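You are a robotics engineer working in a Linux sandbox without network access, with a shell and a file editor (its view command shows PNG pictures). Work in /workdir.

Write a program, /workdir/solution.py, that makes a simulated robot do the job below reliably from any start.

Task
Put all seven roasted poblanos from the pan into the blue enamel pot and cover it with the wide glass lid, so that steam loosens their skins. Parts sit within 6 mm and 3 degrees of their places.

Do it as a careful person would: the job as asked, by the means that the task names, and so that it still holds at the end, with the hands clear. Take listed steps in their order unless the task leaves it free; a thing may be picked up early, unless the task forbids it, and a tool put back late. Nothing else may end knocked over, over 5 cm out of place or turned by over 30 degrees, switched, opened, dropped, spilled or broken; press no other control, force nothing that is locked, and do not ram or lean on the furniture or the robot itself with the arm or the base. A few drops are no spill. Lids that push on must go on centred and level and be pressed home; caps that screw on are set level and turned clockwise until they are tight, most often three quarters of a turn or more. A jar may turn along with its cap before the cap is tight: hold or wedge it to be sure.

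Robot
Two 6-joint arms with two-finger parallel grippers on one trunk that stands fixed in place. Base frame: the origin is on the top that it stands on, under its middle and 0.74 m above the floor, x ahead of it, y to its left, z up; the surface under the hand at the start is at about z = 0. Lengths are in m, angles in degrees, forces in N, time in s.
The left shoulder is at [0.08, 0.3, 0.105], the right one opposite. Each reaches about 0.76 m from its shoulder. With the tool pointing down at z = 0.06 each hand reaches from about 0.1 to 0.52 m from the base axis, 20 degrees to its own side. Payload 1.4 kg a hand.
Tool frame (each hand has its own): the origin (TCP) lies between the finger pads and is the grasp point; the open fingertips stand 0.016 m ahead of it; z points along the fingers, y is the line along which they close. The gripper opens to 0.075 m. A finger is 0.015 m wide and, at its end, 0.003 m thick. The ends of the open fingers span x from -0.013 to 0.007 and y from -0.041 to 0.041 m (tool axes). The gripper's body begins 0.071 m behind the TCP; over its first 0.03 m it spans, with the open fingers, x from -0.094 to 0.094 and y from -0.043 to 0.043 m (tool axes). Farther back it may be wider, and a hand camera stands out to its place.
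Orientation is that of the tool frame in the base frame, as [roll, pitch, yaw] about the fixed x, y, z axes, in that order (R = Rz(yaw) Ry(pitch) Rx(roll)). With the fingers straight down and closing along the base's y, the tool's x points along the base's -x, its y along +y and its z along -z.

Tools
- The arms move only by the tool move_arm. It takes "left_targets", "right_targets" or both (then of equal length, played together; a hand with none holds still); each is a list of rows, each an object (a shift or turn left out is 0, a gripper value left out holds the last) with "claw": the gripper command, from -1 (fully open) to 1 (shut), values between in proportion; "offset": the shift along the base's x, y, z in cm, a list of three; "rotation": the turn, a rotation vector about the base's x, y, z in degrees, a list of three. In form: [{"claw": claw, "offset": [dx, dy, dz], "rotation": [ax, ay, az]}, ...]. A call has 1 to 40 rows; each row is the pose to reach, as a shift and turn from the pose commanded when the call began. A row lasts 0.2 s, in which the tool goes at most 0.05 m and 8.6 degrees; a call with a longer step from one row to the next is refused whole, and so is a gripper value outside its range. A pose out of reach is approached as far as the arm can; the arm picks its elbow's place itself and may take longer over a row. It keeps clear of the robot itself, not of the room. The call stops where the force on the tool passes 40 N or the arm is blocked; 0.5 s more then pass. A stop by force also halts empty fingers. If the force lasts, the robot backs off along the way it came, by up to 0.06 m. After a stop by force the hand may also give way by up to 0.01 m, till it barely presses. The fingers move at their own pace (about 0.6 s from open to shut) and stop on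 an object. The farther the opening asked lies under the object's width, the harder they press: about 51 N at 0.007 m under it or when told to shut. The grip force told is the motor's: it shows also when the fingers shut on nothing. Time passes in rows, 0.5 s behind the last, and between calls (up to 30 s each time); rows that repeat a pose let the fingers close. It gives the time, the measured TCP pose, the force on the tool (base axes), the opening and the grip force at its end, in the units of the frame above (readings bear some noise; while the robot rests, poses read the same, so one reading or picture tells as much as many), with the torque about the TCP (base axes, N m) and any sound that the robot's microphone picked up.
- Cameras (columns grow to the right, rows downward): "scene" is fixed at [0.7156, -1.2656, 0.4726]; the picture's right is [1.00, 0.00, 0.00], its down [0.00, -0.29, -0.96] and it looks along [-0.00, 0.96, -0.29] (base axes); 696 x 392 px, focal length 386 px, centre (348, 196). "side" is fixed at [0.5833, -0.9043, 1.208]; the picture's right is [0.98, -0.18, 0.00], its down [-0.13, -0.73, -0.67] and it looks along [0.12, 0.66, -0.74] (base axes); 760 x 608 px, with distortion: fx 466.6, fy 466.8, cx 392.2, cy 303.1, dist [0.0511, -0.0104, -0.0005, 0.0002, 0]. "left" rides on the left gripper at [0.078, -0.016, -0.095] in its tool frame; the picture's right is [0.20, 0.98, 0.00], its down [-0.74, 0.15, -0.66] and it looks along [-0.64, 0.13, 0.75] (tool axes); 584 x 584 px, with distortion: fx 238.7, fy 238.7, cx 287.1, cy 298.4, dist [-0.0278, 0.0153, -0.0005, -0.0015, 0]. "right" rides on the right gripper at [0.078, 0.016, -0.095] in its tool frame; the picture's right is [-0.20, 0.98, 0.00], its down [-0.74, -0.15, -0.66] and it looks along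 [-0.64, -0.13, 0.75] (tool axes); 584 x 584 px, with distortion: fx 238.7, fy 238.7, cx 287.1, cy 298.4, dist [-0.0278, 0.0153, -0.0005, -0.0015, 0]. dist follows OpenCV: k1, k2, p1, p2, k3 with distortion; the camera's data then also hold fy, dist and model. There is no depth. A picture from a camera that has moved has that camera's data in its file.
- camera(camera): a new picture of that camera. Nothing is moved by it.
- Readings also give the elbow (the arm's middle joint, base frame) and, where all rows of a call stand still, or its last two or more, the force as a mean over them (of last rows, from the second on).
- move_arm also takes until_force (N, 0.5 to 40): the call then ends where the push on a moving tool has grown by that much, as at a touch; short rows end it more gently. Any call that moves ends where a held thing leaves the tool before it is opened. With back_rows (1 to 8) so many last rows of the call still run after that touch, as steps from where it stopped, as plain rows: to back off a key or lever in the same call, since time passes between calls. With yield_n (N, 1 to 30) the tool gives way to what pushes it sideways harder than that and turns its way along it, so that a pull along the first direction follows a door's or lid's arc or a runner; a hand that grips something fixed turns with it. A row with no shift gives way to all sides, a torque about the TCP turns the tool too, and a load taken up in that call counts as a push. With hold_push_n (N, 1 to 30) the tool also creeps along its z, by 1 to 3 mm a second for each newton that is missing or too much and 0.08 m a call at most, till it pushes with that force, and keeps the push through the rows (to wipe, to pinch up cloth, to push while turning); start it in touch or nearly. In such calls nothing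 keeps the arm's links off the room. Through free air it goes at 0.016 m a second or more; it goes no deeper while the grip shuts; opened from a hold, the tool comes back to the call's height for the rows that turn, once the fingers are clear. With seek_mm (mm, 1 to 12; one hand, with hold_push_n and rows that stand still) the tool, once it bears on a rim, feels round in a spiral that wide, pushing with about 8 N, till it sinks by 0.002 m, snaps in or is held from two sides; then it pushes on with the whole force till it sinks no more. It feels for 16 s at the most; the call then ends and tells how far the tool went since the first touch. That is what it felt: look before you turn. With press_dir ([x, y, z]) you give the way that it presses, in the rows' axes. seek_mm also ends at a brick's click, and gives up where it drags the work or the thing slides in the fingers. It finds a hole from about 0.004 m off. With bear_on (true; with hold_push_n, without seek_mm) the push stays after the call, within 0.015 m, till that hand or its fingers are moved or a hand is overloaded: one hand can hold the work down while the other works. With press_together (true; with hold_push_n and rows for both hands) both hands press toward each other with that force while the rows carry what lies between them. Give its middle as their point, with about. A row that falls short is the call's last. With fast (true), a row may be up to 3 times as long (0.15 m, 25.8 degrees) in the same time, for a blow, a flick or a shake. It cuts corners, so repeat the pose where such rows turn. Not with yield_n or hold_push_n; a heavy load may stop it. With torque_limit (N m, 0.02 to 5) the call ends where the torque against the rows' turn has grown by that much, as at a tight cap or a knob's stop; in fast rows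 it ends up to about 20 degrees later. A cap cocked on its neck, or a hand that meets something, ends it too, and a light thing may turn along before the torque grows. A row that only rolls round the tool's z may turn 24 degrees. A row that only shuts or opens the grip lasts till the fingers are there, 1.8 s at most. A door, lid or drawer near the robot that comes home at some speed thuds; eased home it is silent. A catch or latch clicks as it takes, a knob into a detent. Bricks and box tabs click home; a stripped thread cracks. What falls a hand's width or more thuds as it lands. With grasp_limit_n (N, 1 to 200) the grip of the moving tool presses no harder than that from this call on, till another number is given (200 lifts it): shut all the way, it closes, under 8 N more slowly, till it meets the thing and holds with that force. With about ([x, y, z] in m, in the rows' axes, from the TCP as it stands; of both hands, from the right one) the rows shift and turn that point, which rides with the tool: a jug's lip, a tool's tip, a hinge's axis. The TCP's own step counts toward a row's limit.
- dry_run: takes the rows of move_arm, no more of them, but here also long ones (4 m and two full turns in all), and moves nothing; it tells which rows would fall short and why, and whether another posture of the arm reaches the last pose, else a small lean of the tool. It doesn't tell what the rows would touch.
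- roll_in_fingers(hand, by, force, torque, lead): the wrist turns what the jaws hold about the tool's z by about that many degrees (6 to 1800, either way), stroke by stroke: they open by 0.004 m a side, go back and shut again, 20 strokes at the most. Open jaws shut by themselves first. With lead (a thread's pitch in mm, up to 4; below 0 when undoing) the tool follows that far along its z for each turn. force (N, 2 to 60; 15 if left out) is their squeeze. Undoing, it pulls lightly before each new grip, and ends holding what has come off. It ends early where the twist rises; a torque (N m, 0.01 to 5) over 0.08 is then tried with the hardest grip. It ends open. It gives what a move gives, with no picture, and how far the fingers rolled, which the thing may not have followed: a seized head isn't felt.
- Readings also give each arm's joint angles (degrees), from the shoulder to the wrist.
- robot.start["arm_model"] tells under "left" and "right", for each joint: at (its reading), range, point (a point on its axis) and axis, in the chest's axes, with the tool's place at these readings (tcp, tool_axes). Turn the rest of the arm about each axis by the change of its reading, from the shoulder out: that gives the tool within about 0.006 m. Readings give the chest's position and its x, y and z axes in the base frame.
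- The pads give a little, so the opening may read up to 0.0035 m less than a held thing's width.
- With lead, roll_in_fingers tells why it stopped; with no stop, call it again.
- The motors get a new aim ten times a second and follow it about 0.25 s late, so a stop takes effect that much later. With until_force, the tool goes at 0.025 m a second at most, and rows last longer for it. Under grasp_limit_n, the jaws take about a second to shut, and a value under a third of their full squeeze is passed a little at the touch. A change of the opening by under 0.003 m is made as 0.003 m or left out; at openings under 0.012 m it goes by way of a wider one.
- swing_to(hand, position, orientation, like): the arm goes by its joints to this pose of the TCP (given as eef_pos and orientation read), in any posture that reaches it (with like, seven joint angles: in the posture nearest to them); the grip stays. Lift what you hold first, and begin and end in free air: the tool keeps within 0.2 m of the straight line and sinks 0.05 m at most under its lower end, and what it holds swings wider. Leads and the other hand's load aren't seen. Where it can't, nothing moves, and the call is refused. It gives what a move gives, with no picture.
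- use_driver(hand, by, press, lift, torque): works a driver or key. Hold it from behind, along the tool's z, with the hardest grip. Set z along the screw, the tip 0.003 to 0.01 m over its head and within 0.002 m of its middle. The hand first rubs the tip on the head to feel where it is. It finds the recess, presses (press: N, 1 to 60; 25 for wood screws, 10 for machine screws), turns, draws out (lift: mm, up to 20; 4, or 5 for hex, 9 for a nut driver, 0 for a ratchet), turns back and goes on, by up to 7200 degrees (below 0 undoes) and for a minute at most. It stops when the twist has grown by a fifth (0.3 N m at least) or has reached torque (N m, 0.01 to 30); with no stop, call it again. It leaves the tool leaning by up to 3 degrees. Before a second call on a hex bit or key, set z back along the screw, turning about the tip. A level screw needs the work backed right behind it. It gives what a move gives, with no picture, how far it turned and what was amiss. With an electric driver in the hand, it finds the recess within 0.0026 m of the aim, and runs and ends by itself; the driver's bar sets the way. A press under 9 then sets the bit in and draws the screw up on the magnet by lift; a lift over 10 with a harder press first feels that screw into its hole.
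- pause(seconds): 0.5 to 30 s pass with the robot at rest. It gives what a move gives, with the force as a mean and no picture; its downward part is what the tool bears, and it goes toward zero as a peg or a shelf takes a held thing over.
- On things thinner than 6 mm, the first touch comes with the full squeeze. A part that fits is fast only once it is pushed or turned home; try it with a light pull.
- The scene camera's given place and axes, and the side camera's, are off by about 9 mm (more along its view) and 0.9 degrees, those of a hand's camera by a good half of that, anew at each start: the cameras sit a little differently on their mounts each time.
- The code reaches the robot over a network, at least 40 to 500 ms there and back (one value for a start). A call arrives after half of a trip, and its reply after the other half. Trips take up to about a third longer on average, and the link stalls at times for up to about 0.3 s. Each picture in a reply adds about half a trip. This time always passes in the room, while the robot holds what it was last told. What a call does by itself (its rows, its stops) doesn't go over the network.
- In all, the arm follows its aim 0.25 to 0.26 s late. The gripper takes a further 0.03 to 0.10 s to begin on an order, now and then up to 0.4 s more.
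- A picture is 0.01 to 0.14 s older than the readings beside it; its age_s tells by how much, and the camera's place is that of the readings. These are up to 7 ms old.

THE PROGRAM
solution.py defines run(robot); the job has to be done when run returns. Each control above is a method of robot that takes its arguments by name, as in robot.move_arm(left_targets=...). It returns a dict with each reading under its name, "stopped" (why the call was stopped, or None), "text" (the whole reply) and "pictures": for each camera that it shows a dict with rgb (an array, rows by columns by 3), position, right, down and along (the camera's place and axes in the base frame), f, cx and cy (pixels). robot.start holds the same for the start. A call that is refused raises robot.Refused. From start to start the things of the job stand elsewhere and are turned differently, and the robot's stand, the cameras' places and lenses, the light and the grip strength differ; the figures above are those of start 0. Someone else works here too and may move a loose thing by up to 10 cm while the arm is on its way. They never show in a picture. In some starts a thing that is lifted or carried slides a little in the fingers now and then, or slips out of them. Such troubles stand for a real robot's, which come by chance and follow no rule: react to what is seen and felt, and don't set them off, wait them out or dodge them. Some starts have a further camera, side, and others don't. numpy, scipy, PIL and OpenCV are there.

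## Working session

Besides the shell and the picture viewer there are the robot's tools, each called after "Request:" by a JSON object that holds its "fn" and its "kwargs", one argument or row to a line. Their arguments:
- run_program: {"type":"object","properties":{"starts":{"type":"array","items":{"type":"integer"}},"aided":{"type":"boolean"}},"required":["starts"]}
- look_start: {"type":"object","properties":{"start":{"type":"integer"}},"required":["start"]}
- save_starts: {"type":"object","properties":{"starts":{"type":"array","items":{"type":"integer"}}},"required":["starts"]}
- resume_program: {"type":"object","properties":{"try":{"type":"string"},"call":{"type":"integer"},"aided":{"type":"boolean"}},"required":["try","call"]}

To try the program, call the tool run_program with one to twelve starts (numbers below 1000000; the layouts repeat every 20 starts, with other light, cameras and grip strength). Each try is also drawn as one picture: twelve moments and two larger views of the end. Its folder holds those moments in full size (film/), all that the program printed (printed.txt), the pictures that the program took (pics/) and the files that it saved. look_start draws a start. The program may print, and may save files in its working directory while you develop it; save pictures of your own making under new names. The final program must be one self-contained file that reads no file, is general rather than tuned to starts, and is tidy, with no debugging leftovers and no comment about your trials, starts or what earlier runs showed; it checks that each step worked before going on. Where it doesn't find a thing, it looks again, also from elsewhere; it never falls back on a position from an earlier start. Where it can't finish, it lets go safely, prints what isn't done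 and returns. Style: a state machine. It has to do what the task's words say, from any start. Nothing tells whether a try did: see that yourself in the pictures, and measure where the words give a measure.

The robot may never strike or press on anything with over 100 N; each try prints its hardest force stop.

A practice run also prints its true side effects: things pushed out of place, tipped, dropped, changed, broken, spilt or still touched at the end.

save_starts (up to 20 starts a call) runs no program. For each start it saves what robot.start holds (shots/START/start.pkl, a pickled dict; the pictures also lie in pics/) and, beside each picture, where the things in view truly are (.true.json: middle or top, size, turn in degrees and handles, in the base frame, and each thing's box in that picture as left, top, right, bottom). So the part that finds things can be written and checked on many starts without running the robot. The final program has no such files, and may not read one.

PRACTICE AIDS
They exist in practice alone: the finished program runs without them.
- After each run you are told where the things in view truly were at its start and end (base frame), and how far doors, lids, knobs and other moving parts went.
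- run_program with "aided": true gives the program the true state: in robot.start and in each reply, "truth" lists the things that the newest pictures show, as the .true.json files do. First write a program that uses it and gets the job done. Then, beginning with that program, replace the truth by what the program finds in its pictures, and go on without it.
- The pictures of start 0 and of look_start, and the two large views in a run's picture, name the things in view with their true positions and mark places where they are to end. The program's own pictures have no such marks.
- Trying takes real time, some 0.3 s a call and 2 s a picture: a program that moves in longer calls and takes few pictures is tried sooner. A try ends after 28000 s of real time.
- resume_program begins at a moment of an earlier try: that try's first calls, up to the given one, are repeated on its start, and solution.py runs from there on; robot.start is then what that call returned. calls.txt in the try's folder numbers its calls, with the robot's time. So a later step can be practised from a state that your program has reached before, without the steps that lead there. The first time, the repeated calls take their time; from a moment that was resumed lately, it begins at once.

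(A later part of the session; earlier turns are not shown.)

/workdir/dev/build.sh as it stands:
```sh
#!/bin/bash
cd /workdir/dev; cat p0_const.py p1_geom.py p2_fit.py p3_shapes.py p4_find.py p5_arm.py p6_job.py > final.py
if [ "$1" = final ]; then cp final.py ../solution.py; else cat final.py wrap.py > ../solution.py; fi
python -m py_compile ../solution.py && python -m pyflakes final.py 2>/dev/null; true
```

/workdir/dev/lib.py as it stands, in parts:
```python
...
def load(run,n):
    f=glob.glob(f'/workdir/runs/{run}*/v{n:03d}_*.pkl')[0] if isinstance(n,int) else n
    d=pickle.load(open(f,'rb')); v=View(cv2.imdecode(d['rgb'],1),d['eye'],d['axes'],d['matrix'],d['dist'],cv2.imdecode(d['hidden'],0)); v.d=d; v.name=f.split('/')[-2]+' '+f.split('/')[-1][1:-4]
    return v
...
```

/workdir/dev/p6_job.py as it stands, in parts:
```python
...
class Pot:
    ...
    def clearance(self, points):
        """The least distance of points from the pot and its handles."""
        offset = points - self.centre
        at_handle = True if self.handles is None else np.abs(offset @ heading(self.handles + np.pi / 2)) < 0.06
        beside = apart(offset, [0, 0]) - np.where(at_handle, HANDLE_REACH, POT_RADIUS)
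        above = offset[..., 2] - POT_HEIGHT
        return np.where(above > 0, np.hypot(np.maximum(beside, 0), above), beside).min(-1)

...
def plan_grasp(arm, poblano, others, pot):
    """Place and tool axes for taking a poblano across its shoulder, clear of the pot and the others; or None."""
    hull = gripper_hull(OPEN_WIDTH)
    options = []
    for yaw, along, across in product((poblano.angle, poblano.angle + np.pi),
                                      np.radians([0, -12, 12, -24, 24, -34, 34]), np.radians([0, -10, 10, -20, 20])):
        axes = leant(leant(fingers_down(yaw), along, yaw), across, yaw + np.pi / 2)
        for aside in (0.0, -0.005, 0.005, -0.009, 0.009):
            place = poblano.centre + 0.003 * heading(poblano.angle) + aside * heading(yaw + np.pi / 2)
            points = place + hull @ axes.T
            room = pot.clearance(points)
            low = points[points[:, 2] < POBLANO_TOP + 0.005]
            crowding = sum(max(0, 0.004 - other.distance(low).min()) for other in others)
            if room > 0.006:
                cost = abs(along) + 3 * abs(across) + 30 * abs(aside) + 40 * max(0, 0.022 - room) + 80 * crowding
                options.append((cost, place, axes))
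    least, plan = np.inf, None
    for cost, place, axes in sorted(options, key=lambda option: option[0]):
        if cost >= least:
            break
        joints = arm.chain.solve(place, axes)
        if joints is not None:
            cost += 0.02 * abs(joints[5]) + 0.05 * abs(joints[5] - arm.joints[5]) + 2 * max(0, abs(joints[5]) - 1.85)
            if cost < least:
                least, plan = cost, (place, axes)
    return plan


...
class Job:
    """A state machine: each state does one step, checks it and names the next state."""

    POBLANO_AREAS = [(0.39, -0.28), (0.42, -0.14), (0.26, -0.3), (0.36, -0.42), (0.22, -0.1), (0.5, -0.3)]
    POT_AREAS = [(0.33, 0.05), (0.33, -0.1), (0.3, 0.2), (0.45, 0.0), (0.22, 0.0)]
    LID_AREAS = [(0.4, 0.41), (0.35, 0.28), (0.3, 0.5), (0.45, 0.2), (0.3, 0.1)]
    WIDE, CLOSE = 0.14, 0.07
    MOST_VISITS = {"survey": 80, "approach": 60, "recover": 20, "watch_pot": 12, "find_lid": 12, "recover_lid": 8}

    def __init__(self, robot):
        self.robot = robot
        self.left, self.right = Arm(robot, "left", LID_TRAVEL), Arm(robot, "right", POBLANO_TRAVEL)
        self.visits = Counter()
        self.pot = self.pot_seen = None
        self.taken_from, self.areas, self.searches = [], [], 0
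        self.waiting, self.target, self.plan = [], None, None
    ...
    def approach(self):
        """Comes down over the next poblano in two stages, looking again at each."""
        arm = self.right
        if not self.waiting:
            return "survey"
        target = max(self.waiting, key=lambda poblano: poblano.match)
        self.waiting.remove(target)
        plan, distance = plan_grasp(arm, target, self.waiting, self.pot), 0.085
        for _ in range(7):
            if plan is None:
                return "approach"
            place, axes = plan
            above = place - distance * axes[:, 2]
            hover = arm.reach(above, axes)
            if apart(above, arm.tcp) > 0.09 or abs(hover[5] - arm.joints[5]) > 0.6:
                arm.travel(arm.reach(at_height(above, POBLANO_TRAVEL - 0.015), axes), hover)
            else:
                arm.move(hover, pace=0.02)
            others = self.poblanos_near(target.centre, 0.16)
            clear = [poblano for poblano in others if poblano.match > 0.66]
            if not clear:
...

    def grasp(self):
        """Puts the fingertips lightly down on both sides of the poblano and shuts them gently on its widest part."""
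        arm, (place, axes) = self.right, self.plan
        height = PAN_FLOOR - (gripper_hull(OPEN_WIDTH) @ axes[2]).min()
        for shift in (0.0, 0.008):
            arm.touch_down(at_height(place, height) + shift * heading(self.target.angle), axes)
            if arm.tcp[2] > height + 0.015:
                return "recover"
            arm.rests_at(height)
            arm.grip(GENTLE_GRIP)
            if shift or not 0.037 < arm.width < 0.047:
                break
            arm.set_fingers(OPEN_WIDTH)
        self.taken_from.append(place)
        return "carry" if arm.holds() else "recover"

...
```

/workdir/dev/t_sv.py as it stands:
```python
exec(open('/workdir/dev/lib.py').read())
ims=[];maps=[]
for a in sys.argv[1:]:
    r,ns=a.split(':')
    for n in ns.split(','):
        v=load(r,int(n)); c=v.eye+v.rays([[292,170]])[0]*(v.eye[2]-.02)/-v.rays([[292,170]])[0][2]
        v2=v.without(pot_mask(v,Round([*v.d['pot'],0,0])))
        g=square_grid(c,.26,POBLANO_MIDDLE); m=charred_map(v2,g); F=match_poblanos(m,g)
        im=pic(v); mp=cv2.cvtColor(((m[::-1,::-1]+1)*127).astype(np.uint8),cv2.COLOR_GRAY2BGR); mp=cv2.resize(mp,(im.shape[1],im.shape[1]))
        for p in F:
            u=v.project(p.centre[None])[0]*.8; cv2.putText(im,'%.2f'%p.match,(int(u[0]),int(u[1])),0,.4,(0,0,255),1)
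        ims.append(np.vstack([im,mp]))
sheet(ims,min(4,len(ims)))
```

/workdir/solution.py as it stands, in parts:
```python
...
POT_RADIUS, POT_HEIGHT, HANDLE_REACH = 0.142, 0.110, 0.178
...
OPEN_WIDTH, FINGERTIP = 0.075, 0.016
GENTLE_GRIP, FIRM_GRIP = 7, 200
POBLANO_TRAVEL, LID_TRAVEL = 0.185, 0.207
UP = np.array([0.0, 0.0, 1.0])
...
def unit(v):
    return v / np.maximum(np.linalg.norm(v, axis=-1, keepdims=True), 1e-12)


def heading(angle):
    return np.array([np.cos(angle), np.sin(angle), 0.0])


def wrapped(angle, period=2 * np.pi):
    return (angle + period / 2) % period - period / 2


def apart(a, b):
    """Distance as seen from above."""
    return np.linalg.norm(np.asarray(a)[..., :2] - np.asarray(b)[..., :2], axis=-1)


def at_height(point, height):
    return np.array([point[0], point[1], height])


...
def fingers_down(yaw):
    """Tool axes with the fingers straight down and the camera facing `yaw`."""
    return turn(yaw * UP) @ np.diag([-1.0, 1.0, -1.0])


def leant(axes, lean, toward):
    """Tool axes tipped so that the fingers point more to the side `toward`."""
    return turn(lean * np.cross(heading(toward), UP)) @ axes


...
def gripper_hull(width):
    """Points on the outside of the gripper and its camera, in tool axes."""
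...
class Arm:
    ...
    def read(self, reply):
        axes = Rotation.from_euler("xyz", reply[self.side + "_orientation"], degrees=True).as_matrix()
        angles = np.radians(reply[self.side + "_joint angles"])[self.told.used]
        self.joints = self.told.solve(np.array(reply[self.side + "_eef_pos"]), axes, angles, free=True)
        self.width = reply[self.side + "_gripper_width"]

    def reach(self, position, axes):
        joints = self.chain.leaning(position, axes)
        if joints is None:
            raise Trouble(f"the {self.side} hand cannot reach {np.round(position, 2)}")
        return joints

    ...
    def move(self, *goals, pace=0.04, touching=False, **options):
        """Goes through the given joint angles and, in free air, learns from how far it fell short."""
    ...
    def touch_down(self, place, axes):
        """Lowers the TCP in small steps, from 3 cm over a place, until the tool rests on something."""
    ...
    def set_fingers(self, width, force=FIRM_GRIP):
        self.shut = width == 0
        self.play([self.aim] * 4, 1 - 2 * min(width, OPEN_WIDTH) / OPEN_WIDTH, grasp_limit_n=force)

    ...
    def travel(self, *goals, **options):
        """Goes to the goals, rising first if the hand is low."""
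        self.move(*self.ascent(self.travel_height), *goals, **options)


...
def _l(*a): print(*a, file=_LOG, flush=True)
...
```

```bash
cd /workdir/dev; python - <<'E'
import json,glob,numpy as np
for i in range(20):
    T=json.load(open(glob.glob(f'/workdir/shots/{i}/pics/*scene*.true.json')[0]))
    T=T if isinstance(T,list) else T.get('things',T)
    if i==0: print([(t['name'],t['size']) for t in T if 'poblano' not in t['name']]); print([t for t in T if 'pan' in t['name']])
    pot=[t for t in T if 'pot' in t['name']][0]; pan=[t for t in T if 'pan' in t['name']][0]
    print(i,np.round(np.subtract(pan['centre'],pot['centre'])[:2],3),pan.get('yaw'),pan['size'])
E
```

```text
[('blue enamel pot', [0.353, 0.284, 0.11]), ('wide glass lid', [0.29, 0.29, 0.06]), ('mill spindle', [0.014, 0.014, 0.182]), ('spindle block', [0.1, 0.07, 0.037]), ('crank washer', [0.024, 0.024, 0.003]), ('clay dish', [0.11, 0.107, 0.039]), ('nylon bush', [0.03, 0.029, 0.024]), ('roasting pan', [0.3, 0.33, 0.014]), ('wing nut', [0.034, 0.014, 0.019])]
[{'name': 'roasting pan', 'centre': [0.373, -0.364, 0.007], 'size': [0.3, 0.33, 0.014], 'yaw': 88.0, 'tilt': 0, 'foot_top_z': [0.0, 0.014], 'box': [120, 240, 286, 300]}]
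0 [ 0.025 -0.342] 88.0 [0.3, 0.33, 0.014]
1 [ 0.019 -0.33 ] 90.0 [0.3, 0.33, 0.014]
2 [ 0.024 -0.341] 88.0 [0.3, 0.33, 0.014]
3 [ 0.049 -0.349] 90.0 [0.3, 0.33, 0.014]
4 [ 0.029 -0.346] 85.0 [0.3, 0.33, 0.014]
5 [ 0.021 -0.335] 90.0 [0.3, 0.33, 0.014]
6 [ 0.02 -0.33] 90.0 [0.3, 0.33, 0.014]
7 [ 0.029 -0.333] 89.0 [0.3, 0.33, 0.014]
8 [ 0.027 -0.342] 90.0 [0.3, 0.33, 0.014]
9 [ 0.024 -0.337] 90.0 [0.3, 0.33, 0.014]
10 [ 0.105 -0.337] 89.0 [0.3, 0.33, 0.014]
11 [ 0.035 -0.338] 88.0 [0.3, 0.33, 0.014]
12 [ 0.045 -0.345] 91.0 [0.3, 0.33, 0.014]Traceback (most recent call last):
  File "<stdin>", line 6, in <module>
IndexError: list index out of range
```

```bash
cd /workdir/dev; python - <<'E'
def sub(f,a,b):
    s=open(f).read(); assert s.count(a)==1,(f,a,s.count(a)); open(f,'w').write(s.replace(a,b))
sub('p6_job.py','''            if plan is None:
                return "approach"
            place, axes = plan
''','''            self.target = target
            if plan is None:
                return "pull_clear" if apart(target.centre, self.pot.centre) < POT_RADIUS + 0.08 else "approach"
            place, axes = plan
''')
sub('p6_job.py','''    def grasp(self):''','''    def pull_clear(self):
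        """Reaches down along the pot's wall with shut fingers and draws a poblano that lies there away from it."""
        arm, outward = self.right, unit(at_height(self.target.centre - self.pot.centre, 0))
        inward = np.arctan2(-outward[1], -outward[0])
        bearing = arm.chain.bearing(self.target.centre)
        upright = fingers_down(bearing + wrapped(inward + np.pi / 2 - bearing, np.pi))

        def pose(gap, height, lean):
            axes = leant(upright, np.radians(lean), inward)
            return self.pot.centre + (POT_RADIUS + gap) * outward + height * UP - FINGERTIP * axes[:, 2], axes

        place, axes = pose(0.008, 0.012, 30)
        if self.pot.clearance(place + gripper_hull(0.0) @ axes.T) < 0.002:
            return "approach"
        arm.travel(arm.reach(*pose(0.02, 0.16, 30)), claw=1, grasp_limit_n=GENTLE_GRIP)
        arm.touch_down(place, axes)
        arm.move(arm.reach(*pose(0.03, 0.019, 18)), arm.reach(*pose(0.06, 0.022, 0)), pace=0.006, touching=True)
        arm.move(arm.reach(*pose(0.055, 0.06, 0)), pace=0.02)
        arm.travel()
        arm.set_fingers(OPEN_WIDTH)
        self.waiting, self.areas = [], [(self.target.centre + 0.04 * outward, self.CLOSE)]
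        return "survey"

    def grasp(self):''')
sub('p6_job.py','''np.radians([0, -10, 10, -20, 20])''','''np.radians([0, -10, 10])''')
sub('p6_job.py','''"recover": 20, ''','''"pull_clear": 15, "recover": 20,
                   ''')
E
cat > exp2.py <<'E'


# ======== emulated drops beside the pot ========
_carry = Job.carry; _D = dict(n=0, armed=True); _rng = np.random.default_rng(int(time.time() * 1000) % 100000)
def _carry2(self):
    arm = self.right
    if _D['armed'] and _D['n'] < 5:
        _D['armed'] = False; _D['n'] += 1; _ST[0] = 'emul'
        az, r, roll = np.radians(_rng.uniform(-110, -70)), _rng.uniform(.148, .175), _rng.choice([0, 0, _rng.uniform(-1.5, 1.5)])
        p = self.pot.centre + r * heading(az) + POBLANO_TRAVEL * UP
        arm.travel(arm.reach(p, fingers_down(wrapped(az + np.pi / 2 + roll + _rng.uniform(-.3, .3), np.pi))), pace=.028)
        _l('STATE EMUL drop ] 0 w', np.degrees(az).round(), round(r, 3), round(roll, 2))
        arm.set_fingers(arm.width + .02); arm.shut = True
        return 'recover'
    return _carry(self)
Job.carry = _carry2
_release = Job.release
def _release2(self):
    _D['armed'] = True
    return _release(self)
Job.release = _release2
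E
./build.sh; cat exp2.py >> ../solution.py
```

```text
(no output)
```

Request:
{"fn": "run_program", "kwargs": {
  "starts": [3,5,9],
  "aided": true
}}

```text
start 3: the program ran to its end; ended at 1083 s after 607 calls; force stops 0; side effects: poblano was dropped, not set down; poblano was dropped, not set down; poblano was dropped, not set down; picture: runs/011_start3/film.png
truly, at the start (base frame, m): blue enamel pot middle [0.286, 0.088, 0.055], turned 180.0 degrees; roasted poblano middle [0.452, -0.197, 0.021], turned -156.0 degrees; roasted poblano middle [0.376, -0.182, 0.021], turned 13.0 degrees; roasted poblano middle [0.296, -0.197, 0.021], turned -159.0 degrees; roasted poblano middle [0.216, -0.197, 0.021], turned -169.0 degrees; roasted poblano middle [0.42, -0.323, 0.021], turned 28.0 degrees; roasted poblano middle [0.333, -0.339, 0.021], turned -170.0 degrees; roasted poblano middle [0.251, -0.323, 0.021], turned 23.0 degrees; wide glass lid middle [0.331, 0.428, 0.03], turned 86.0 degrees; roasting pan middle [0.335, -0.261, 0.007], turned 90.0 degrees; mill spindle middle [0.205, -0.498, 0.098], turned 90.0 degrees; spindle block middle [0.205, -0.52, 0.019], turned 90.0 degrees; crank washer middle [0.205, -0.548, 0.039], turned 90.0 degrees; clay dish middle [0.06, -0.505, 0.019], turned 90.0 degrees; nylon bush middle [0.145, -0.602, 0.012], turned 90.0 degrees
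truly, at the end (base frame, m): blue enamel pot middle [0.286, 0.088, 0.055], turned 180.0 degrees; roasted poblano middle [0.229, -0.079, 0.013], turned 105.0 degrees; roasted poblano middle [0.303, 0.126, 0.021], turned -20.0 degrees; roasted poblano middle [0.212, 0.082, 0.021], turned -112.0 degrees; roasted poblano middle [0.241, 0.14, 0.021], turned -90.0 degrees; roasted poblano middle [0.273, 0.015, 0.021], turned -36.0 degrees; roasted poblano middle [0.373, 0.111, 0.016], turned -114.0 degrees; roasted poblano middle [0.347, 0.048, 0.021], turned 30.0 degrees; wide glass lid middle [0.326, 0.433, 0.03], turned 88.0 degrees; roasting pan middle [0.335, -0.261, 0.007], turned 90.0 degrees
Not done, because too many tries to recover lid: 6 of 7 poblanos are known to be in the pot, and it is not covered.
{'find_pot': 5, 'approach': 20, 'survey': 74, 'recover': 6, 'find_lid': 5, 'take_lid': 5, 'seat_lid': 9, 'recover_lid': 9} in 6 covered False t 1083.3

start 5: the program ran to its end; ended at 989 s after 480 calls; force stops 0; side effects: poblano was dropped, not set down; poblano was dropped, not set down; poblano was dropped, not set down; poblano was dropped, not set down; picture: runs/011_start5/film.png
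truly, at the start (base frame, m): blue enamel pot middle [0.35, 0.08, 0.055], turned 165.0 degrees; roasted poblano middle [0.488, -0.191, 0.021], turned -155.0 degrees; roasted poblano middle [0.412, -0.175, 0.021], turned 13.0 degrees; roasted poblano middle [0.332, -0.191, 0.021], turned -158.0 degrees; roasted poblano middle [0.252, -0.191, 0.021], turned -168.0 degrees; roasted poblano middle [0.456, -0.317, 0.021], turned 28.0 degrees; roasted poblano middle [0.37, -0.333, 0.021], turned -169.0 degrees; roasted poblano middle [0.287, -0.318, 0.021], turned 23.0 degrees; wide glass lid middle [0.374, 0.427, 0.03], turned 89.0 degrees; roasting pan middle [0.371, -0.255, 0.007], turned 90.0 degrees; mill spindle middle [0.255, -0.498, 0.098], turned 90.0 degrees; spindle block middle [0.255, -0.52, 0.019], turned 90.0 degrees; clay dish middle [0.11, -0.505, 0.019], turned 90.0 degrees; nylon bush middle [0.195, -0.602, 0.012], turned 90.0 degrees; feed worm middle [0.205, -0.665, 0.017], turned 90.0 degrees; corn husk tamale middle [0.301, 0.152, -0.284], turned 90.0 degrees
truly, at the end (base frame, m): blue enamel pot middle [0.35, 0.08, 0.055], turned 165.0 degrees; roasted poblano middle [0.514, -0.065, 0.017], turned -10.0 degrees; roasted poblano middle [0.389, 0.132, 0.021], turned 11.0 degrees; roasted poblano middle [0.355, 0.005, 0.021], turned -28.0 degrees; roasted poblano middle [0.393, -0.1, 0.017], turned 103.0 degrees; roasted poblano middle [0.309, 0.099, 0.021], turned 65.0 degrees; roasted poblano middle [0.29, 0.039, 0.021], turned -89.0 degrees; roasted poblano middle [0.419, 0.064, 0.017], turned -52.0 degrees; wide glass lid middle [0.35, 0.08, 0.132], turned 31.0 degrees; roasting pan middle [0.384, -0.293, 0.007], turned 96.0 degrees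; mill spindle middle [0.255, -0.498, 0.098], turned 90.0 degrees
stop: emul row 6 (right hand): the held thing left t
{'find_pot': 11, 'approach': 43, 'survey': 21, 'recover': 10, 'pull_clear': 11, 'find_lid': 1, 'take_lid': 1, 'seat_lid': 1} in 10 covered True t 988.4

start 9: the program ran to its end; ended at 690 s after 363 calls; force stops 0; side effects: poblano was dropped, not set down; poblano was dropped, not set down; poblano was dropped, not set down; poblano was dropped, not set down; picture: runs/011_start9/film.png
truly, at the start (base frame, m): blue enamel pot middle [0.4, -0.02, 0.055], turned 165.0 degrees; roasted poblano middle [0.541, -0.293, 0.021], turned -156.0 degrees; roasted poblano middle [0.465, -0.277, 0.021], turned 13.0 degrees; roasted poblano middle [0.385, -0.292, 0.021], turned -159.0 degrees; roasted poblano middle [0.305, -0.292, 0.021], turned -169.0 degrees; roasted poblano middle [0.508, -0.419, 0.021], turned 28.0 degrees; roasted poblano middle [0.422, -0.434, 0.021], turned -170.0 degrees; roasted poblano middle [0.339, -0.419, 0.021], turned 23.0 degrees; wide glass lid middle [0.437, 0.326, 0.03], turned 95.0 degrees; roasting pan middle [0.424, -0.357, 0.007], turned 90.0 degrees; mill spindle middle [0.305, -0.598, 0.098], turned 90.0 degrees; spindle block middle [0.305, -0.62, 0.019], turned 90.0 degrees; crank washer middle [0.305, -0.648, 0.039], turned 90.0 degrees; clay dish middle [0.16, -0.605, 0.019], turned 90.0 degrees; slotted divider middle [0.369, 0.27, -0.31], turned 90.0 degrees; slotted divider middle [0.333, 0.27, -0.31], turned 90.0 degrees
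truly, at the end (base frame, m): blue enamel pot middle [0.4, -0.018, 0.055], turned 165.0 degrees; roasted poblano middle [0.456, -0.056, 0.021], turned 19.0 degrees; roasted poblano middle [0.325, -0.012, 0.021], turned -115.0 degrees; roasted poblano middle [0.381, -0.182, 0.018], turned -89.0 degrees; roasted poblano middle [0.445, 0.025, 0.021], turned 128.0 degrees; roasted poblano middle [0.378, 0.021, 0.029], turned -40.0 degrees; roasted poblano middle [0.39, -0.082, 0.021], turned -39.0 degrees; roasted poblano middle [0.433, 0.062, 0.024], turned -168.0 degrees; wide glass lid middle [0.401, -0.017, 0.132], turned 50.0 degrees; roasting pan middle [0.424, -0.36, 0.007], turned 90.0 degrees; mill spindle middle [0.305, -0.598, 0.098], turned 90.0 degrees; spindle block middle [0.305, -0.62, 0.019], turned 90.0 degrees; crank washer middle [0.305, -0.648, 0.039], turned 90.0 degrees; clay dish middle [0.16, -0.605, 0.019], turned 90.0 degrees
Not done, because no further poblano was found: 6 of 7 poblanos are known to be in the pot, and it is covered.
{'find_pot': 6, 'approach': 20, 'survey': 39, 'recover': 5, 'find_lid': 1, 'take_lid': 1, 'seat_lid': 1} in 6 covered True t 689.8
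```

```bash
cd /workdir/dev; python summ.py 011; cd ../runs; grep -n -A14 "STATE seat_lid" 011_start3/dev.log | head -50 | cut -c1-220
```

```text
011_start3 find_pot s regrasp(r+0) (thud) recover find_pot s G496/8.1(r+0) z47 regrasp(r+0) recover find_pot s G499/5.3(r-1) z58 regrasp(r-1) recover z57 regrasp(r+0) recover find_pot s s G496/7.1(r-1) z66 regrasp(r-2) recover z69 G477/7.8(r-2) z89 s s s s s s s s s s s s s s s s s s s s s s s s s s s s EXC Refused('the rows must be a list of 1 to 40 entries') regrasp(r-2) recover find_pot s s s s s s s s s s s s s s s s s s s s s s s s s s s s s s s s s s s s s s s s s watch_pot find_lid take_lid watch_pot seat_lid Rnone recover_lid watch_pot seat_lid Rnone recover_lid find_lid take_lid watch_pot seat_lid R R Rnone recover_lid watch_pot seat_lid Rnone recover_lid find_lid take_lid watch_pot seat_lid Rnone recover_lid watch_pot seat_lid R Rnone recover_lid find_lid take_lid watch_pot seat_lid Rnone recover_lid watch_pot seat_lid Rnone recover_lid find_lid take_lid watch_pot seat_lid R R Rnone
011_start5 find_pot s regrasp(r+0) (thud) recover find_pot s G493/4.8(r-0) z42 regrasp(r+0) recover find_pot s G499/5.6(r-0) z56 regrasp(r+0) (thud) recover find_pot s G495/5.0(r-1) z58 <<row 6 (right hand): the held thing left the tool; the>> regrasp(r-1) recover find_pot s G495/6.1(r-1) z64 regrasp(r+0) recover find_pot s G521/5.7(r-1) recover find_pot s s pull_clear G482/9.7(r-1) z68 s pull_clear pull_clear s pull_clear G530/5.6(r-1) recover find_pot s s pull_clear s pull_clear s pull_clear G493/9.5(r-1) recover find_pot s pull_clear G519/3.7(r-1) recover find_pot s pull_clear G530/9.3(r-1) recover find_pot s pull_clear s s s pull_clear s watch_pot find_lid take_lid watch_pot seat_lid R R R R R check_cover R
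011_start9 find_pot s regrasp(r+0) (thud) recover find_pot s G499/6.3(r+0) z39 regrasp(r+0) recover find_pot s G502/7.3(r+0) z53 s regrasp(r+0) (thud) recover find_pot s G490/5.0(r+0) z54 regrasp(r+0) recover find_pot s G496/5.4(r-0) z56 s regrasp(r+0) recover find_pot s s G490/4.6(r-0) z65 G476/8.9(r-0) z91 s s s s s s s s s s s s s s s s s s s s s s s s s s s s s s watch_pot find_lid take_lid watch_pot seat_lid R R R check_cover R
667:STATE seat_lid t 759.5 call 432 skewR [ 2.  -0.9 -1.2] -0.0024 w 0.0746 gf 0.0 in 6
668-   move l ok goal [0.283 0.09  0.207] err [ 0.5  1.8 -3.2] lean 17 roll 0 w 0.039 F [-3.9, 4.1, -10.2] call 433
669-   look 134 right
670-      refit_pot_wall (array([0.283 , 0.0903, 0.0014, 0.004 , 0.0183]), 0.0)
671-      fit_lid None
672-      REL None [([0.286, 0.088, 0.055], 0), ([0.282, 0.096, 0.181], 1)]
673-STATE recover_lid t 765.0 call 434 skewR [ 2.  -0.9 -1.2] -0.0024 w 0.0746 gf 0.0 in 6
674-STATE lift_lid t 766.8 call 435 skewR [ 2.  -0.9 -1.2] -0.0024 w 0.0746 gf 0.0 in 6
675-   move l ok goal [0.283 0.092 0.207] err [-2.1  1.3 -3.2] lean 17 roll 0 w 0.039 F [3.7, -4.7, -1.9] call 436
676-   move l ok goal [0.336 0.43  0.207] err [-0.3  0.2  3. ] lean 17 roll 0 w 0.039 F [0.4, 0.6, -8.1] call 437
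677-STATE watch_pot t 773.6 call 437 skewR [ 2.  -0.9 -1.2] -0.0024 w 0.0746 gf 0.1 in 6
678-   move r ok goal [ 0.255 -0.118  0.307] err [ 69.4  41.7 -87.7] lean 37 roll -43 w 0.0746 F [3.0, 0.6, 2.1] call 438
679-   look 135 right
680-      find_pot (array([0.2843, 0.0906, 0.0003, 0.0066, 0.0151]), 0.93)
681:STATE seat_lid t 775.1 call 439 skewR [ 2.  -0.9 -1.2] -0.0024 w 0.0746 gf 0.0 in 6
682-   move l ok goal [0.283 0.091 0.207] err [ 0.7 -1.9  1.8] lean 17 roll 0 w 0.039 F [-1.5, 2.3, -8.4] call 440
683-   look 136 right
684-      refit_pot_wall (array([0.283 , 0.0907, 0.0003, 0.0066, 0.0151]), 0.0)
685-      fit_lid None
686-      REL None [([0.286, 0.088, 0.055], 0), ([0.283, 0.093, 0.185], 0)]
687-STATE recover_lid t 780.7 call 441 skewR [ 2.  -0.9 -1.2] -0.0024 w 0.0746 gf 0.0 in 6
688-   move l ok goal [0.331 0.433 0.207] err [-0.8 -0.8 -2.2] lean 18 roll -0 w 0.039 F [4.2, 2.3, -2.4] call 443
689-   move l ok goal [0.331 0.433 0.084] err [-1.1  0.4 -0.7] lean 18 roll -0 w 0.039 F [5.3, 2.2, -4.2] call 444
690-   move l ok goal [0.331 0.433 0.078] err [-0.6 -1.4 -0. ] lean 18 roll -0 w 0.039 F [5.0, 2.7, -4.9] call 445
691-   move l ok goal [0.331 0.433 0.073] err [-0.3 -1.2  0.3] lean 18 roll -0 w 0.039 F [0.4, 0.0, -3.0] call 446
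692-   move l ok goal [0.331 0.433 0.068] err [-1.   0.6 -0. ] lean 18 roll -0 w 0.039 F [-0.5, -0.1, -3.4] call 447
693-   move l ok goal [0.331 0.433 0.063] err [-0.3 -1.4  0.3] lean 18 roll -0 w 0.039 F [0.1, 0.1, -3.5] call 448
694-   move l ok goal [0.331 0.433 0.058] err [-0.7  0.6  0.4] lean 18 roll -0 w 0.039 F [0.7, -0.1, -2.2] call 449
695-   move l ok goal [0.331 0.433 0.053] err [-1.2 -1.4  1.1] lean 18 roll -0 w 0.039 F [0.7, 0.5, -2.3] call 450
--
720:STATE seat_lid t 828.6 call 469 skewR [ 2.  -0.9 -1.2] -0.0024 w 0.0746 gf 0.1 in 6
721-   move l ok goal [0.285 0.09  0.21 ] err [-0.9  0.5 -2.6] lean 17 roll -0 w 0.039 F [-4.0, 5.2, -10.6] call 470
722-   look 142 right
723-      refit_pot_wall (array([0.283 , 0.091 , 0.0007, 0.0047, 0.016 ]), 0.0)
724-      fit_lid (array([0.2794, 0.1008, 0.1484, 0.0288, 0.02  ]), 0.89)
725-      REL (array([ -6. ,  10.5, 147.6]), array([1.4, 0.2])) [([0.286, 0.088, 0.055], 0), ([0.28, 0.096, 0.181], 2)]
726-   move l ok goal [0.29  0.081 0.181] err [-1.6  1.7 -1.7] lean 18 roll 1 w 0.039 F [4.0, -2.7, -2.8] call 472
727-   look 143 right
728-      refit_pot_wall (array([0.2831, 0.0908, 0.0007, 0.0047, 0.016 ]), 0.0)
729-      fit_lid (array([0.2835, 0.0922, 0.1213, 0.0179, 0.0289]), 0.71)
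730-      REL (array([ -1.5,   2. , 120.6]), array([0.8, 0.7])) [([0.286, 0.088, 0.055], 0), ([0.285, 0.088, 0.153], 1)]
731-   move l ok goal [0.289 0.082 0.181] err [-1.  -0.1 -3.1] lean 18 roll 1 w 0.039 F [4.5, -3.5, -1.8] call 474
732-   look 144 right
733-      refit_pot_wall None
734-      fit_lid (array([0.2843, 0.0912, 0.1182, 0.0119, 0.0152]), 0.66)
--
745:STATE seat_lid t 850.2 call 481 skewR [ 2.  -0.9 -1.2] -0.0024 w 0.0746 gf 0.1 in 6
746-   move l ok goal [0.284 0.09  0.21 ] err [ 0.4 -1.5  0.1] lean 17 roll -0 w 0.039 F [-3.7, 4.6, -10.8] call 482
747-   look 146 right
748-      refit_pot_wall (array([ 0.2836,  0.0903,  0.0006, -0.0118, -0.0104]), 0.0)
```

View /workdir/runs/011_start3/film.png

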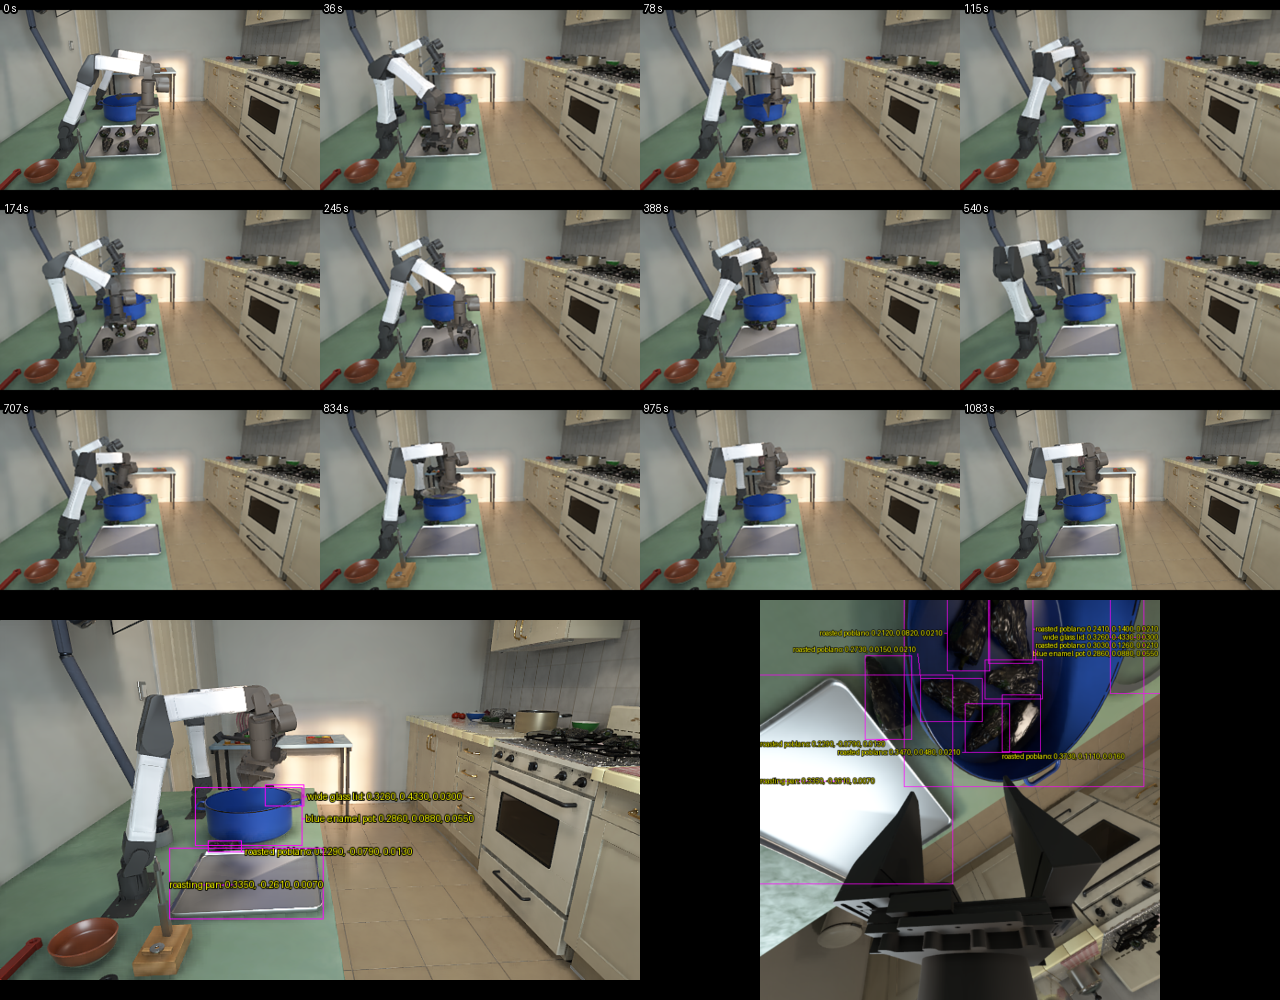

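```bash
cd /workdir/runs; n=$(grep -n "EXC Refused" 011_start3/dev.log | head -1 | cut -d: -f1); sed -n "$((n-24)),$((n+22))p" 011_start3/dev.log | cut -c1-200; echo; grep "move r" 011_start3/dev.log | awk '{print}' | grep -nE "err \[ *-?[0-9]{2,}\." | cut -c1-130 | head -20
```

```text
   look 83 right
      find_poblanos (0.104 -0.361 110 m0.81) (0.046 -0.251 285 m0.60)
STATE approach t 588.3 call 312 skewR [ 2.2 -0.8 -0.7] -0.0024 w 0.0746 gf 0.1 in 6
   move r ok goal [ 0.103 -0.358  0.105] err [ 63.4 250.6 155.5] lean 0 roll 12 w 0.0746 F [0.1, -1.2, -1.1] call 313
   look 84 right
      find_poblanos (0.104 -0.367 110 m0.70) (0.048 -0.245 285 m0.66)
   move r ok goal [ 0.103 -0.364  0.067] err [ 62.6 257.1 193.6] lean 0 roll 10 w 0.0746 F [0.1, -1.0, -2.4] call 315
   look 85 right
      find_poblanos (0.104 -0.365 110 m0.68) (0.056 -0.251 135 m0.63)
STATE grasp t 591.1 call 316 skewR [ 2.2 -0.8 -0.7] -0.0024 w 0.0746 gf 0.0 in 6
   move r ok goal [ 0.103 -0.362  0.05 ] err [ 50.1 255.1 195.1] lean 0 roll 11 w 0.0746 F [3.6, 0.0, 3.0] call 317
   move r ok goal [ 0.103 -0.362  0.05 ] err [ 48.4 255.7 192.5] lean 0 roll 11 w 0.0746 F [1.6, -0.1, 2.5] call 318
   move r ok goal [ 0.103 -0.362  0.05 ] err [ 48.1 255.7 192.2] lean 0 roll 11 w 0.0746 F [1.7, -1.2, 2.1] call 319
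   move r ok goal [ 0.103 -0.362  0.05 ] err [ 48.  255.7 192.1] lean 0 roll 11 w 0.0746 F [3.4, -1.4, 2.0] call 320
   move r ok goal [ 0.103 -0.362  0.044] err [ 48.1 255.9 193.6] lean 0 roll 11 w 0.0746 F [2.2, -0.5, 3.3] call 321
   move r ok goal [ 0.103 -0.362  0.039] err [ 48.3 256.4 193.1] lean 0 roll 11 w 0.0746 F [2.0, 0.2, 3.7] call 322
   move r ok goal [ 0.103 -0.362  0.034] err [ 47.9 256.4 193.6] lean 0 roll 11 w 0.0746 F [2.3, 0.7, 2.9] call 323
   move r ok goal [ 0.103 -0.362  0.029] err [ 48.4 256.5 193.1] lean 0 roll 11 w 0.0746 F [1.6, 0.6, 2.8] call 324
   move r ok goal [ 0.103 -0.362  0.024] err [ 48.4 256.4 193.8] lean 0 roll 11 w 0.0746 F [1.6, 1.3, 3.1] call 325
   move r ok goal [ 0.103 -0.362  0.019] err [ 48.  256.5 193.4] lean 0 roll 11 w 0.0746 F [2.1, 1.1, 3.2] call 326
   move r ok goal [ 0.103 -0.362  0.014] err [ 48.  256.6 193.8] lean 0 roll 11 w 0.0746 F [2.8, 1.3, 2.8] call 327
   move r ok goal [ 0.103 -0.362  0.009] err [ 48.  256.7 194.1] lean 0 roll 11 w 0.0746 F [2.2, 1.2, 3.2] call 328
   move r ok goal [ 0.103 -0.362  0.004] err [ 48.1 257.  194. ] lean 0 roll 11 w 0.0746 F [1.9, -0.2, 2.5] call 329
   move r ok goal [ 0.103 -0.362 -0.001] err [ 47.7 256.8 193.5] lean 0 roll 11 w 0.0746 F [2.5, 0.8, 2.6] call 330
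   EXC Refused('the rows must be a list of 1 to 40 entries')
STATE recover t 612.1 call 331 skewR [ 2.2 -0.8 -0.7] -0.0024 w 0.0746 gf 0.1 in 6
STATE find_pot t 613.9 call 332 skewR [ 2.2 -0.8 -0.7] -0.0024 w 0.0746 gf 0.0 in 6
   move r ok goal [ 0.203 -0.04   0.304] err [ -6.4 -83.  -76.5] lean 30 roll 4 w 0.0746 F [-2.6, 0.6, -3.6] call 333
   look 86 right
      find_pot (array([ 0.2831,  0.0878, -0.0025, -0.0055,  0.0177]), 0.85)
      handle_direction 2
STATE approach t 615.4 call 334 skewR [ 2.  -0.9 -1.2] -0.0024 w 0.0746 gf 0.1 in 6
STATE survey t 615.4 call 334 skewR [ 2.  -0.9 -1.2] -0.0024 w 0.0746 gf 0.1 in 6
   move r ok goal [ 0.155 -0.131  0.289] err [ 27.4 -25.4 -63.2] lean 32 roll 77 w 0.0746 F [2.2, 0.7, 2.8] call 335
   look 87 right
      find_poblanos (0.061 -0.273 305 m0.61) (0.227 -0.089 335 m0.54)
STATE survey t 617.3 call 336 skewR [ 2.  -0.9 -1.2] -0.0024 w 0.0746 gf 0.0 in 6
   move r ok goal [ 0.042 -0.132  0.233] err [ 20.1 -15.2 -46.8] lean 24 roll 72 w 0.0746 F [1.3, 0.8, 3.1] call 337
   look 88 right
      find_poblanos (0.149 -0.333 130 m0.77) (0.223 -0.087 340 m0.68) (0.043 -0.255 285 m0.75) (0.067 -0.305 205 m0.62)
STATE approach t 620.3 call 338 skewR [ 2.  -0.9 -1.2] -0.0024 w 0.0746 gf 0.0 in 6
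   move r ok goal [ 0.147 -0.331  0.105] err [ 30.7 -30.7 -54. ] lean 0 roll 23 w 0.0746 F [-0.7, -0.7, -0.2] call 339
   look 89 right
      find_poblanos 
STATE survey t 625.0 call 340 skewR [ 2.  -0.9 -1.2] -0.0024 w 0.0746 gf 0.1 in 6
   move r ok goal [ 0.303 -0.3    0.296] err [ 10.3  -8.3 -56.2] lean 29 roll 90 w 0.0746 F [-1.6, -0.4, -2.2] call 341
   look 90 right

169:   move r ok goal [0.07  0.017 0.235] err [-119.9  -83.9   15. ] lean 13 roll 85 w 0.0746 F [-1.1, -2.3, -3.5] call 305
170:   move r ok goal [ 0.437 -0.356  0.282] err [-266.4  243.6  -11.7] lean 21 roll 112 w 0.0746 F [0.0, 2.2, 1.8] call 307
171:   move r ok goal [ 0.302 -0.3    0.296] err [-134.9  189.7  -25.9] lean 28 roll 91 w 0.0746 F [2.7, -0.3, 1.1] call 309
172:   move r ok goal [ 0.137 -0.433  0.244] err [ 26.  319.2  27.1] lean 29 roll 65 w 0.0746 F [1.9, 0.0, 2.4] call 311
173:   move r ok goal [ 0.103 -0.358  0.105] err [ 63.4 250.6 155.5] lean 0 roll 12 w 0.0746 F [0.1, -1.2, -1.1] call 313
174:   move r ok goal [ 0.103 -0.364  0.067] err [ 62.6 257.1 193.6] lean 0 roll 10 w 0.0746 F [0.1, -1.0, -2.4] call 315
175:   move r ok goal [ 0.103 -0.362  0.05 ] err [ 50.1 255.1 195.1] lean 0 roll 11 w 0.0746 F [3.6, 0.0, 3.0] call 317
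176:   move r ok goal [ 0.103 -0.362  0.05 ] err [ 48.4 255.7 192.5] lean 0 roll 11 w 0.0746 F [1.6, -0.1, 2.5] call 318
177:   move r ok goal [ 0.103 -0.362  0.05 ] err [ 48.1 255.7 192.2] lean 0 roll 11 w 0.0746 F [1.7, -1.2, 2.1] call 319
178:   move r ok goal [ 0.103 -0.362  0.05 ] err [ 48.  255.7 192.1] lean 0 roll 11 w 0.0746 F [3.4, -1.4, 2.0] call 320
179:   move r ok goal [ 0.103 -0.362  0.044] err [ 48.1 255.9 193.6] lean 0 roll 11 w 0.0746 F [2.2, -0.5, 3.3] call 321
180:   move r ok goal [ 0.103 -0.362  0.039] err [ 48.3 256.4 193.1] lean 0 roll 11 w 0.0746 F [2.0, 0.2, 3.7] call 322
181:   move r ok goal [ 0.103 -0.362  0.034] err [ 47.9 256.4 193.6] lean 0 roll 11 w 0.0746 F [2.3, 0.7, 2.9] call 323
182:   move r ok goal [ 0.103 -0.362  0.029] err [ 48.4 256.5 193.1] lean 0 roll 11 w 0.0746 F [1.6, 0.6, 2.8] call 324
183:   move r ok goal [ 0.103 -0.362  0.024] err [ 48.4 256.4 193.8] lean 0 roll 11 w 0.0746 F [1.6, 1.3, 3.1] call 325
184:   move r ok goal [ 0.103 -0.362  0.019] err [ 48.  256.5 193.4] lean 0 roll 11 w 0.0746 F [2.1, 1.1, 3.2] call 326
185:   move r ok goal [ 0.103 -0.362  0.014] err [ 48.  256.6 193.8] lean 0 roll 11 w 0.0746 F [2.8, 1.3, 2.8] call 327
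186:   move r ok goal [ 0.103 -0.362  0.009] err [ 48.  256.7 194.1] lean 0 roll 11 w 0.0746 F [2.2, 1.2, 3.2] call 328
187:   move r ok goal [ 0.103 -0.362  0.004] err [ 48.1 257.  194. ] lean 0 roll 11 w 0.0746 F [1.9, -0.2, 2.5] call 329
188:   move r ok goal [ 0.103 -0.362 -0.001] err [ 47.7 256.8 193.5] lean 0 roll 11 w 0.0746 F [2.5, 0.8, 2.6] call 330
```

```bash
cd /workdir/runs; sed -n 300,312p 011_start3/calls.txt | cut -c1-260; n=$(grep -n "call 305$" 011_start3/dev.log | head -1 | cut -d: -f1); sed -n "$((n-8)),$((n+3))p" 011_start3/dev.log | cut -c1-200; grep -h "find_poblanos" 011_start3/dev.log | sed -n '26,48p' | cut -c20-150; cd ../dev; python t_sv.py 011_start3:52,53,54,55
```

```text
300 570.6 s camera
301 574.2 s move_arm
302 574.3 s camera
303 579.4 s move_arm
304 579.5 s camera
305 582.6 s move_arm
306 582.8 s camera
307 585.6 s move_arm
308 585.7 s camera
309 586.9 s move_arm
310 587.1 s camera
311 588.3 s move_arm
312 588.4 s camera
   move r ok goal [ 0.164 -0.087  0.303] err [0.7 0.5 1.4] lean 30 roll -102 w 0.0746 F [2.3, 0.9, 3.1] call 301
   look 78 right
      find_poblanos (-0.022 -0.298 235 m0.66) (0.000 0.014 260 m0.59) (0.226 -0.082 325 m0.58)
STATE survey t 574.2 call 302 skewR [ 2.2 -0.8 -0.7] -0.0024 w 0.0746 gf 0.1 in 6
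   move r ok goal [-0.094 -0.287  0.243] err [-0.9  1.8  1.9] lean 29 roll 63 w 0.0746 F [0.6, 1.4, 2.0] call 303
   look 79 right
      find_poblanos (0.086 -0.194 205 m0.66) (0.028 -0.274 80 m0.47)
STATE survey t 579.4 call 304 skewR [ 2.2 -0.8 -0.7] -0.0024 w 0.0746 gf 0.1 in 6
   move r ok goal [0.07  0.017 0.235] err [-119.9  -83.9   15. ] lean 13 roll 85 w 0.0746 F [-1.1, -2.3, -3.5] call 305
   look 80 right
      find_poblanos (-0.012 0.032 80 m0.69)
STATE survey t 582.6 call 306 skewR [ 2.2 -0.8 -0.7] -0.0024 w 0.0746 gf 0.0 in 6
 (0.359 -0.123 255 m0.80) (0.267 -0.141 335 m0.67)
 (0.349 -0.147 60 m0.77) (0.267 -0.139 335 m0.60)
 (0.359 -0.123 255 m0.83) (0.265 -0.137 335 m0.68)
 (0.349 -0.147 60 m0.78) (0.269 -0.141 335 m0.58) (0.239 -0.089 340 m0.42)
 (0.359 -0.123 255 m0.80) (0.267 -0.139 335 m0.66)
 (0.251 -0.324 95 m0.94) (0.359 -0.132 255 m0.87) (0.267 -0.140 345 m0.73) (0.081 -0.298 100 m0.44)
 (0.247 -0.326 90 m0.87) (0.257 -0.168 340 m0.48)
 (0.249 -0.324 90 m0.85) (0.257 -0.170 340 m0.48)
 (0.357 -0.126 255 m0.78) (0.267 -0.142 335 m0.69)
 (0.357 -0.120 255 m0.76) (0.267 -0.138 335 m0.58) (0.241 -0.090 340 m0.40)
 (0.267 -0.138 340 m0.75)
 (0.267 -0.138 335 m0.76)
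 (0.242 -0.097 170 m0.64)
 (0.226 -0.083 330 m0.66)
 (0.231 -0.085 330 m0.61) (0.059 -0.297 70 m0.43)
 (0.227 -0.083 330 m0.63) (0.063 -0.267 300 m0.65)
 (0.224 -0.084 130 m0.65)
 (0.226 -0.082 330 m0.62) (0.062 -0.264 305 m0.63)
 
 
 
 (-0.026 -0.302 30 m0.72) (0.228 -0.082 330 m0.61) (0.000 0.014 260 m0.57)
 
```

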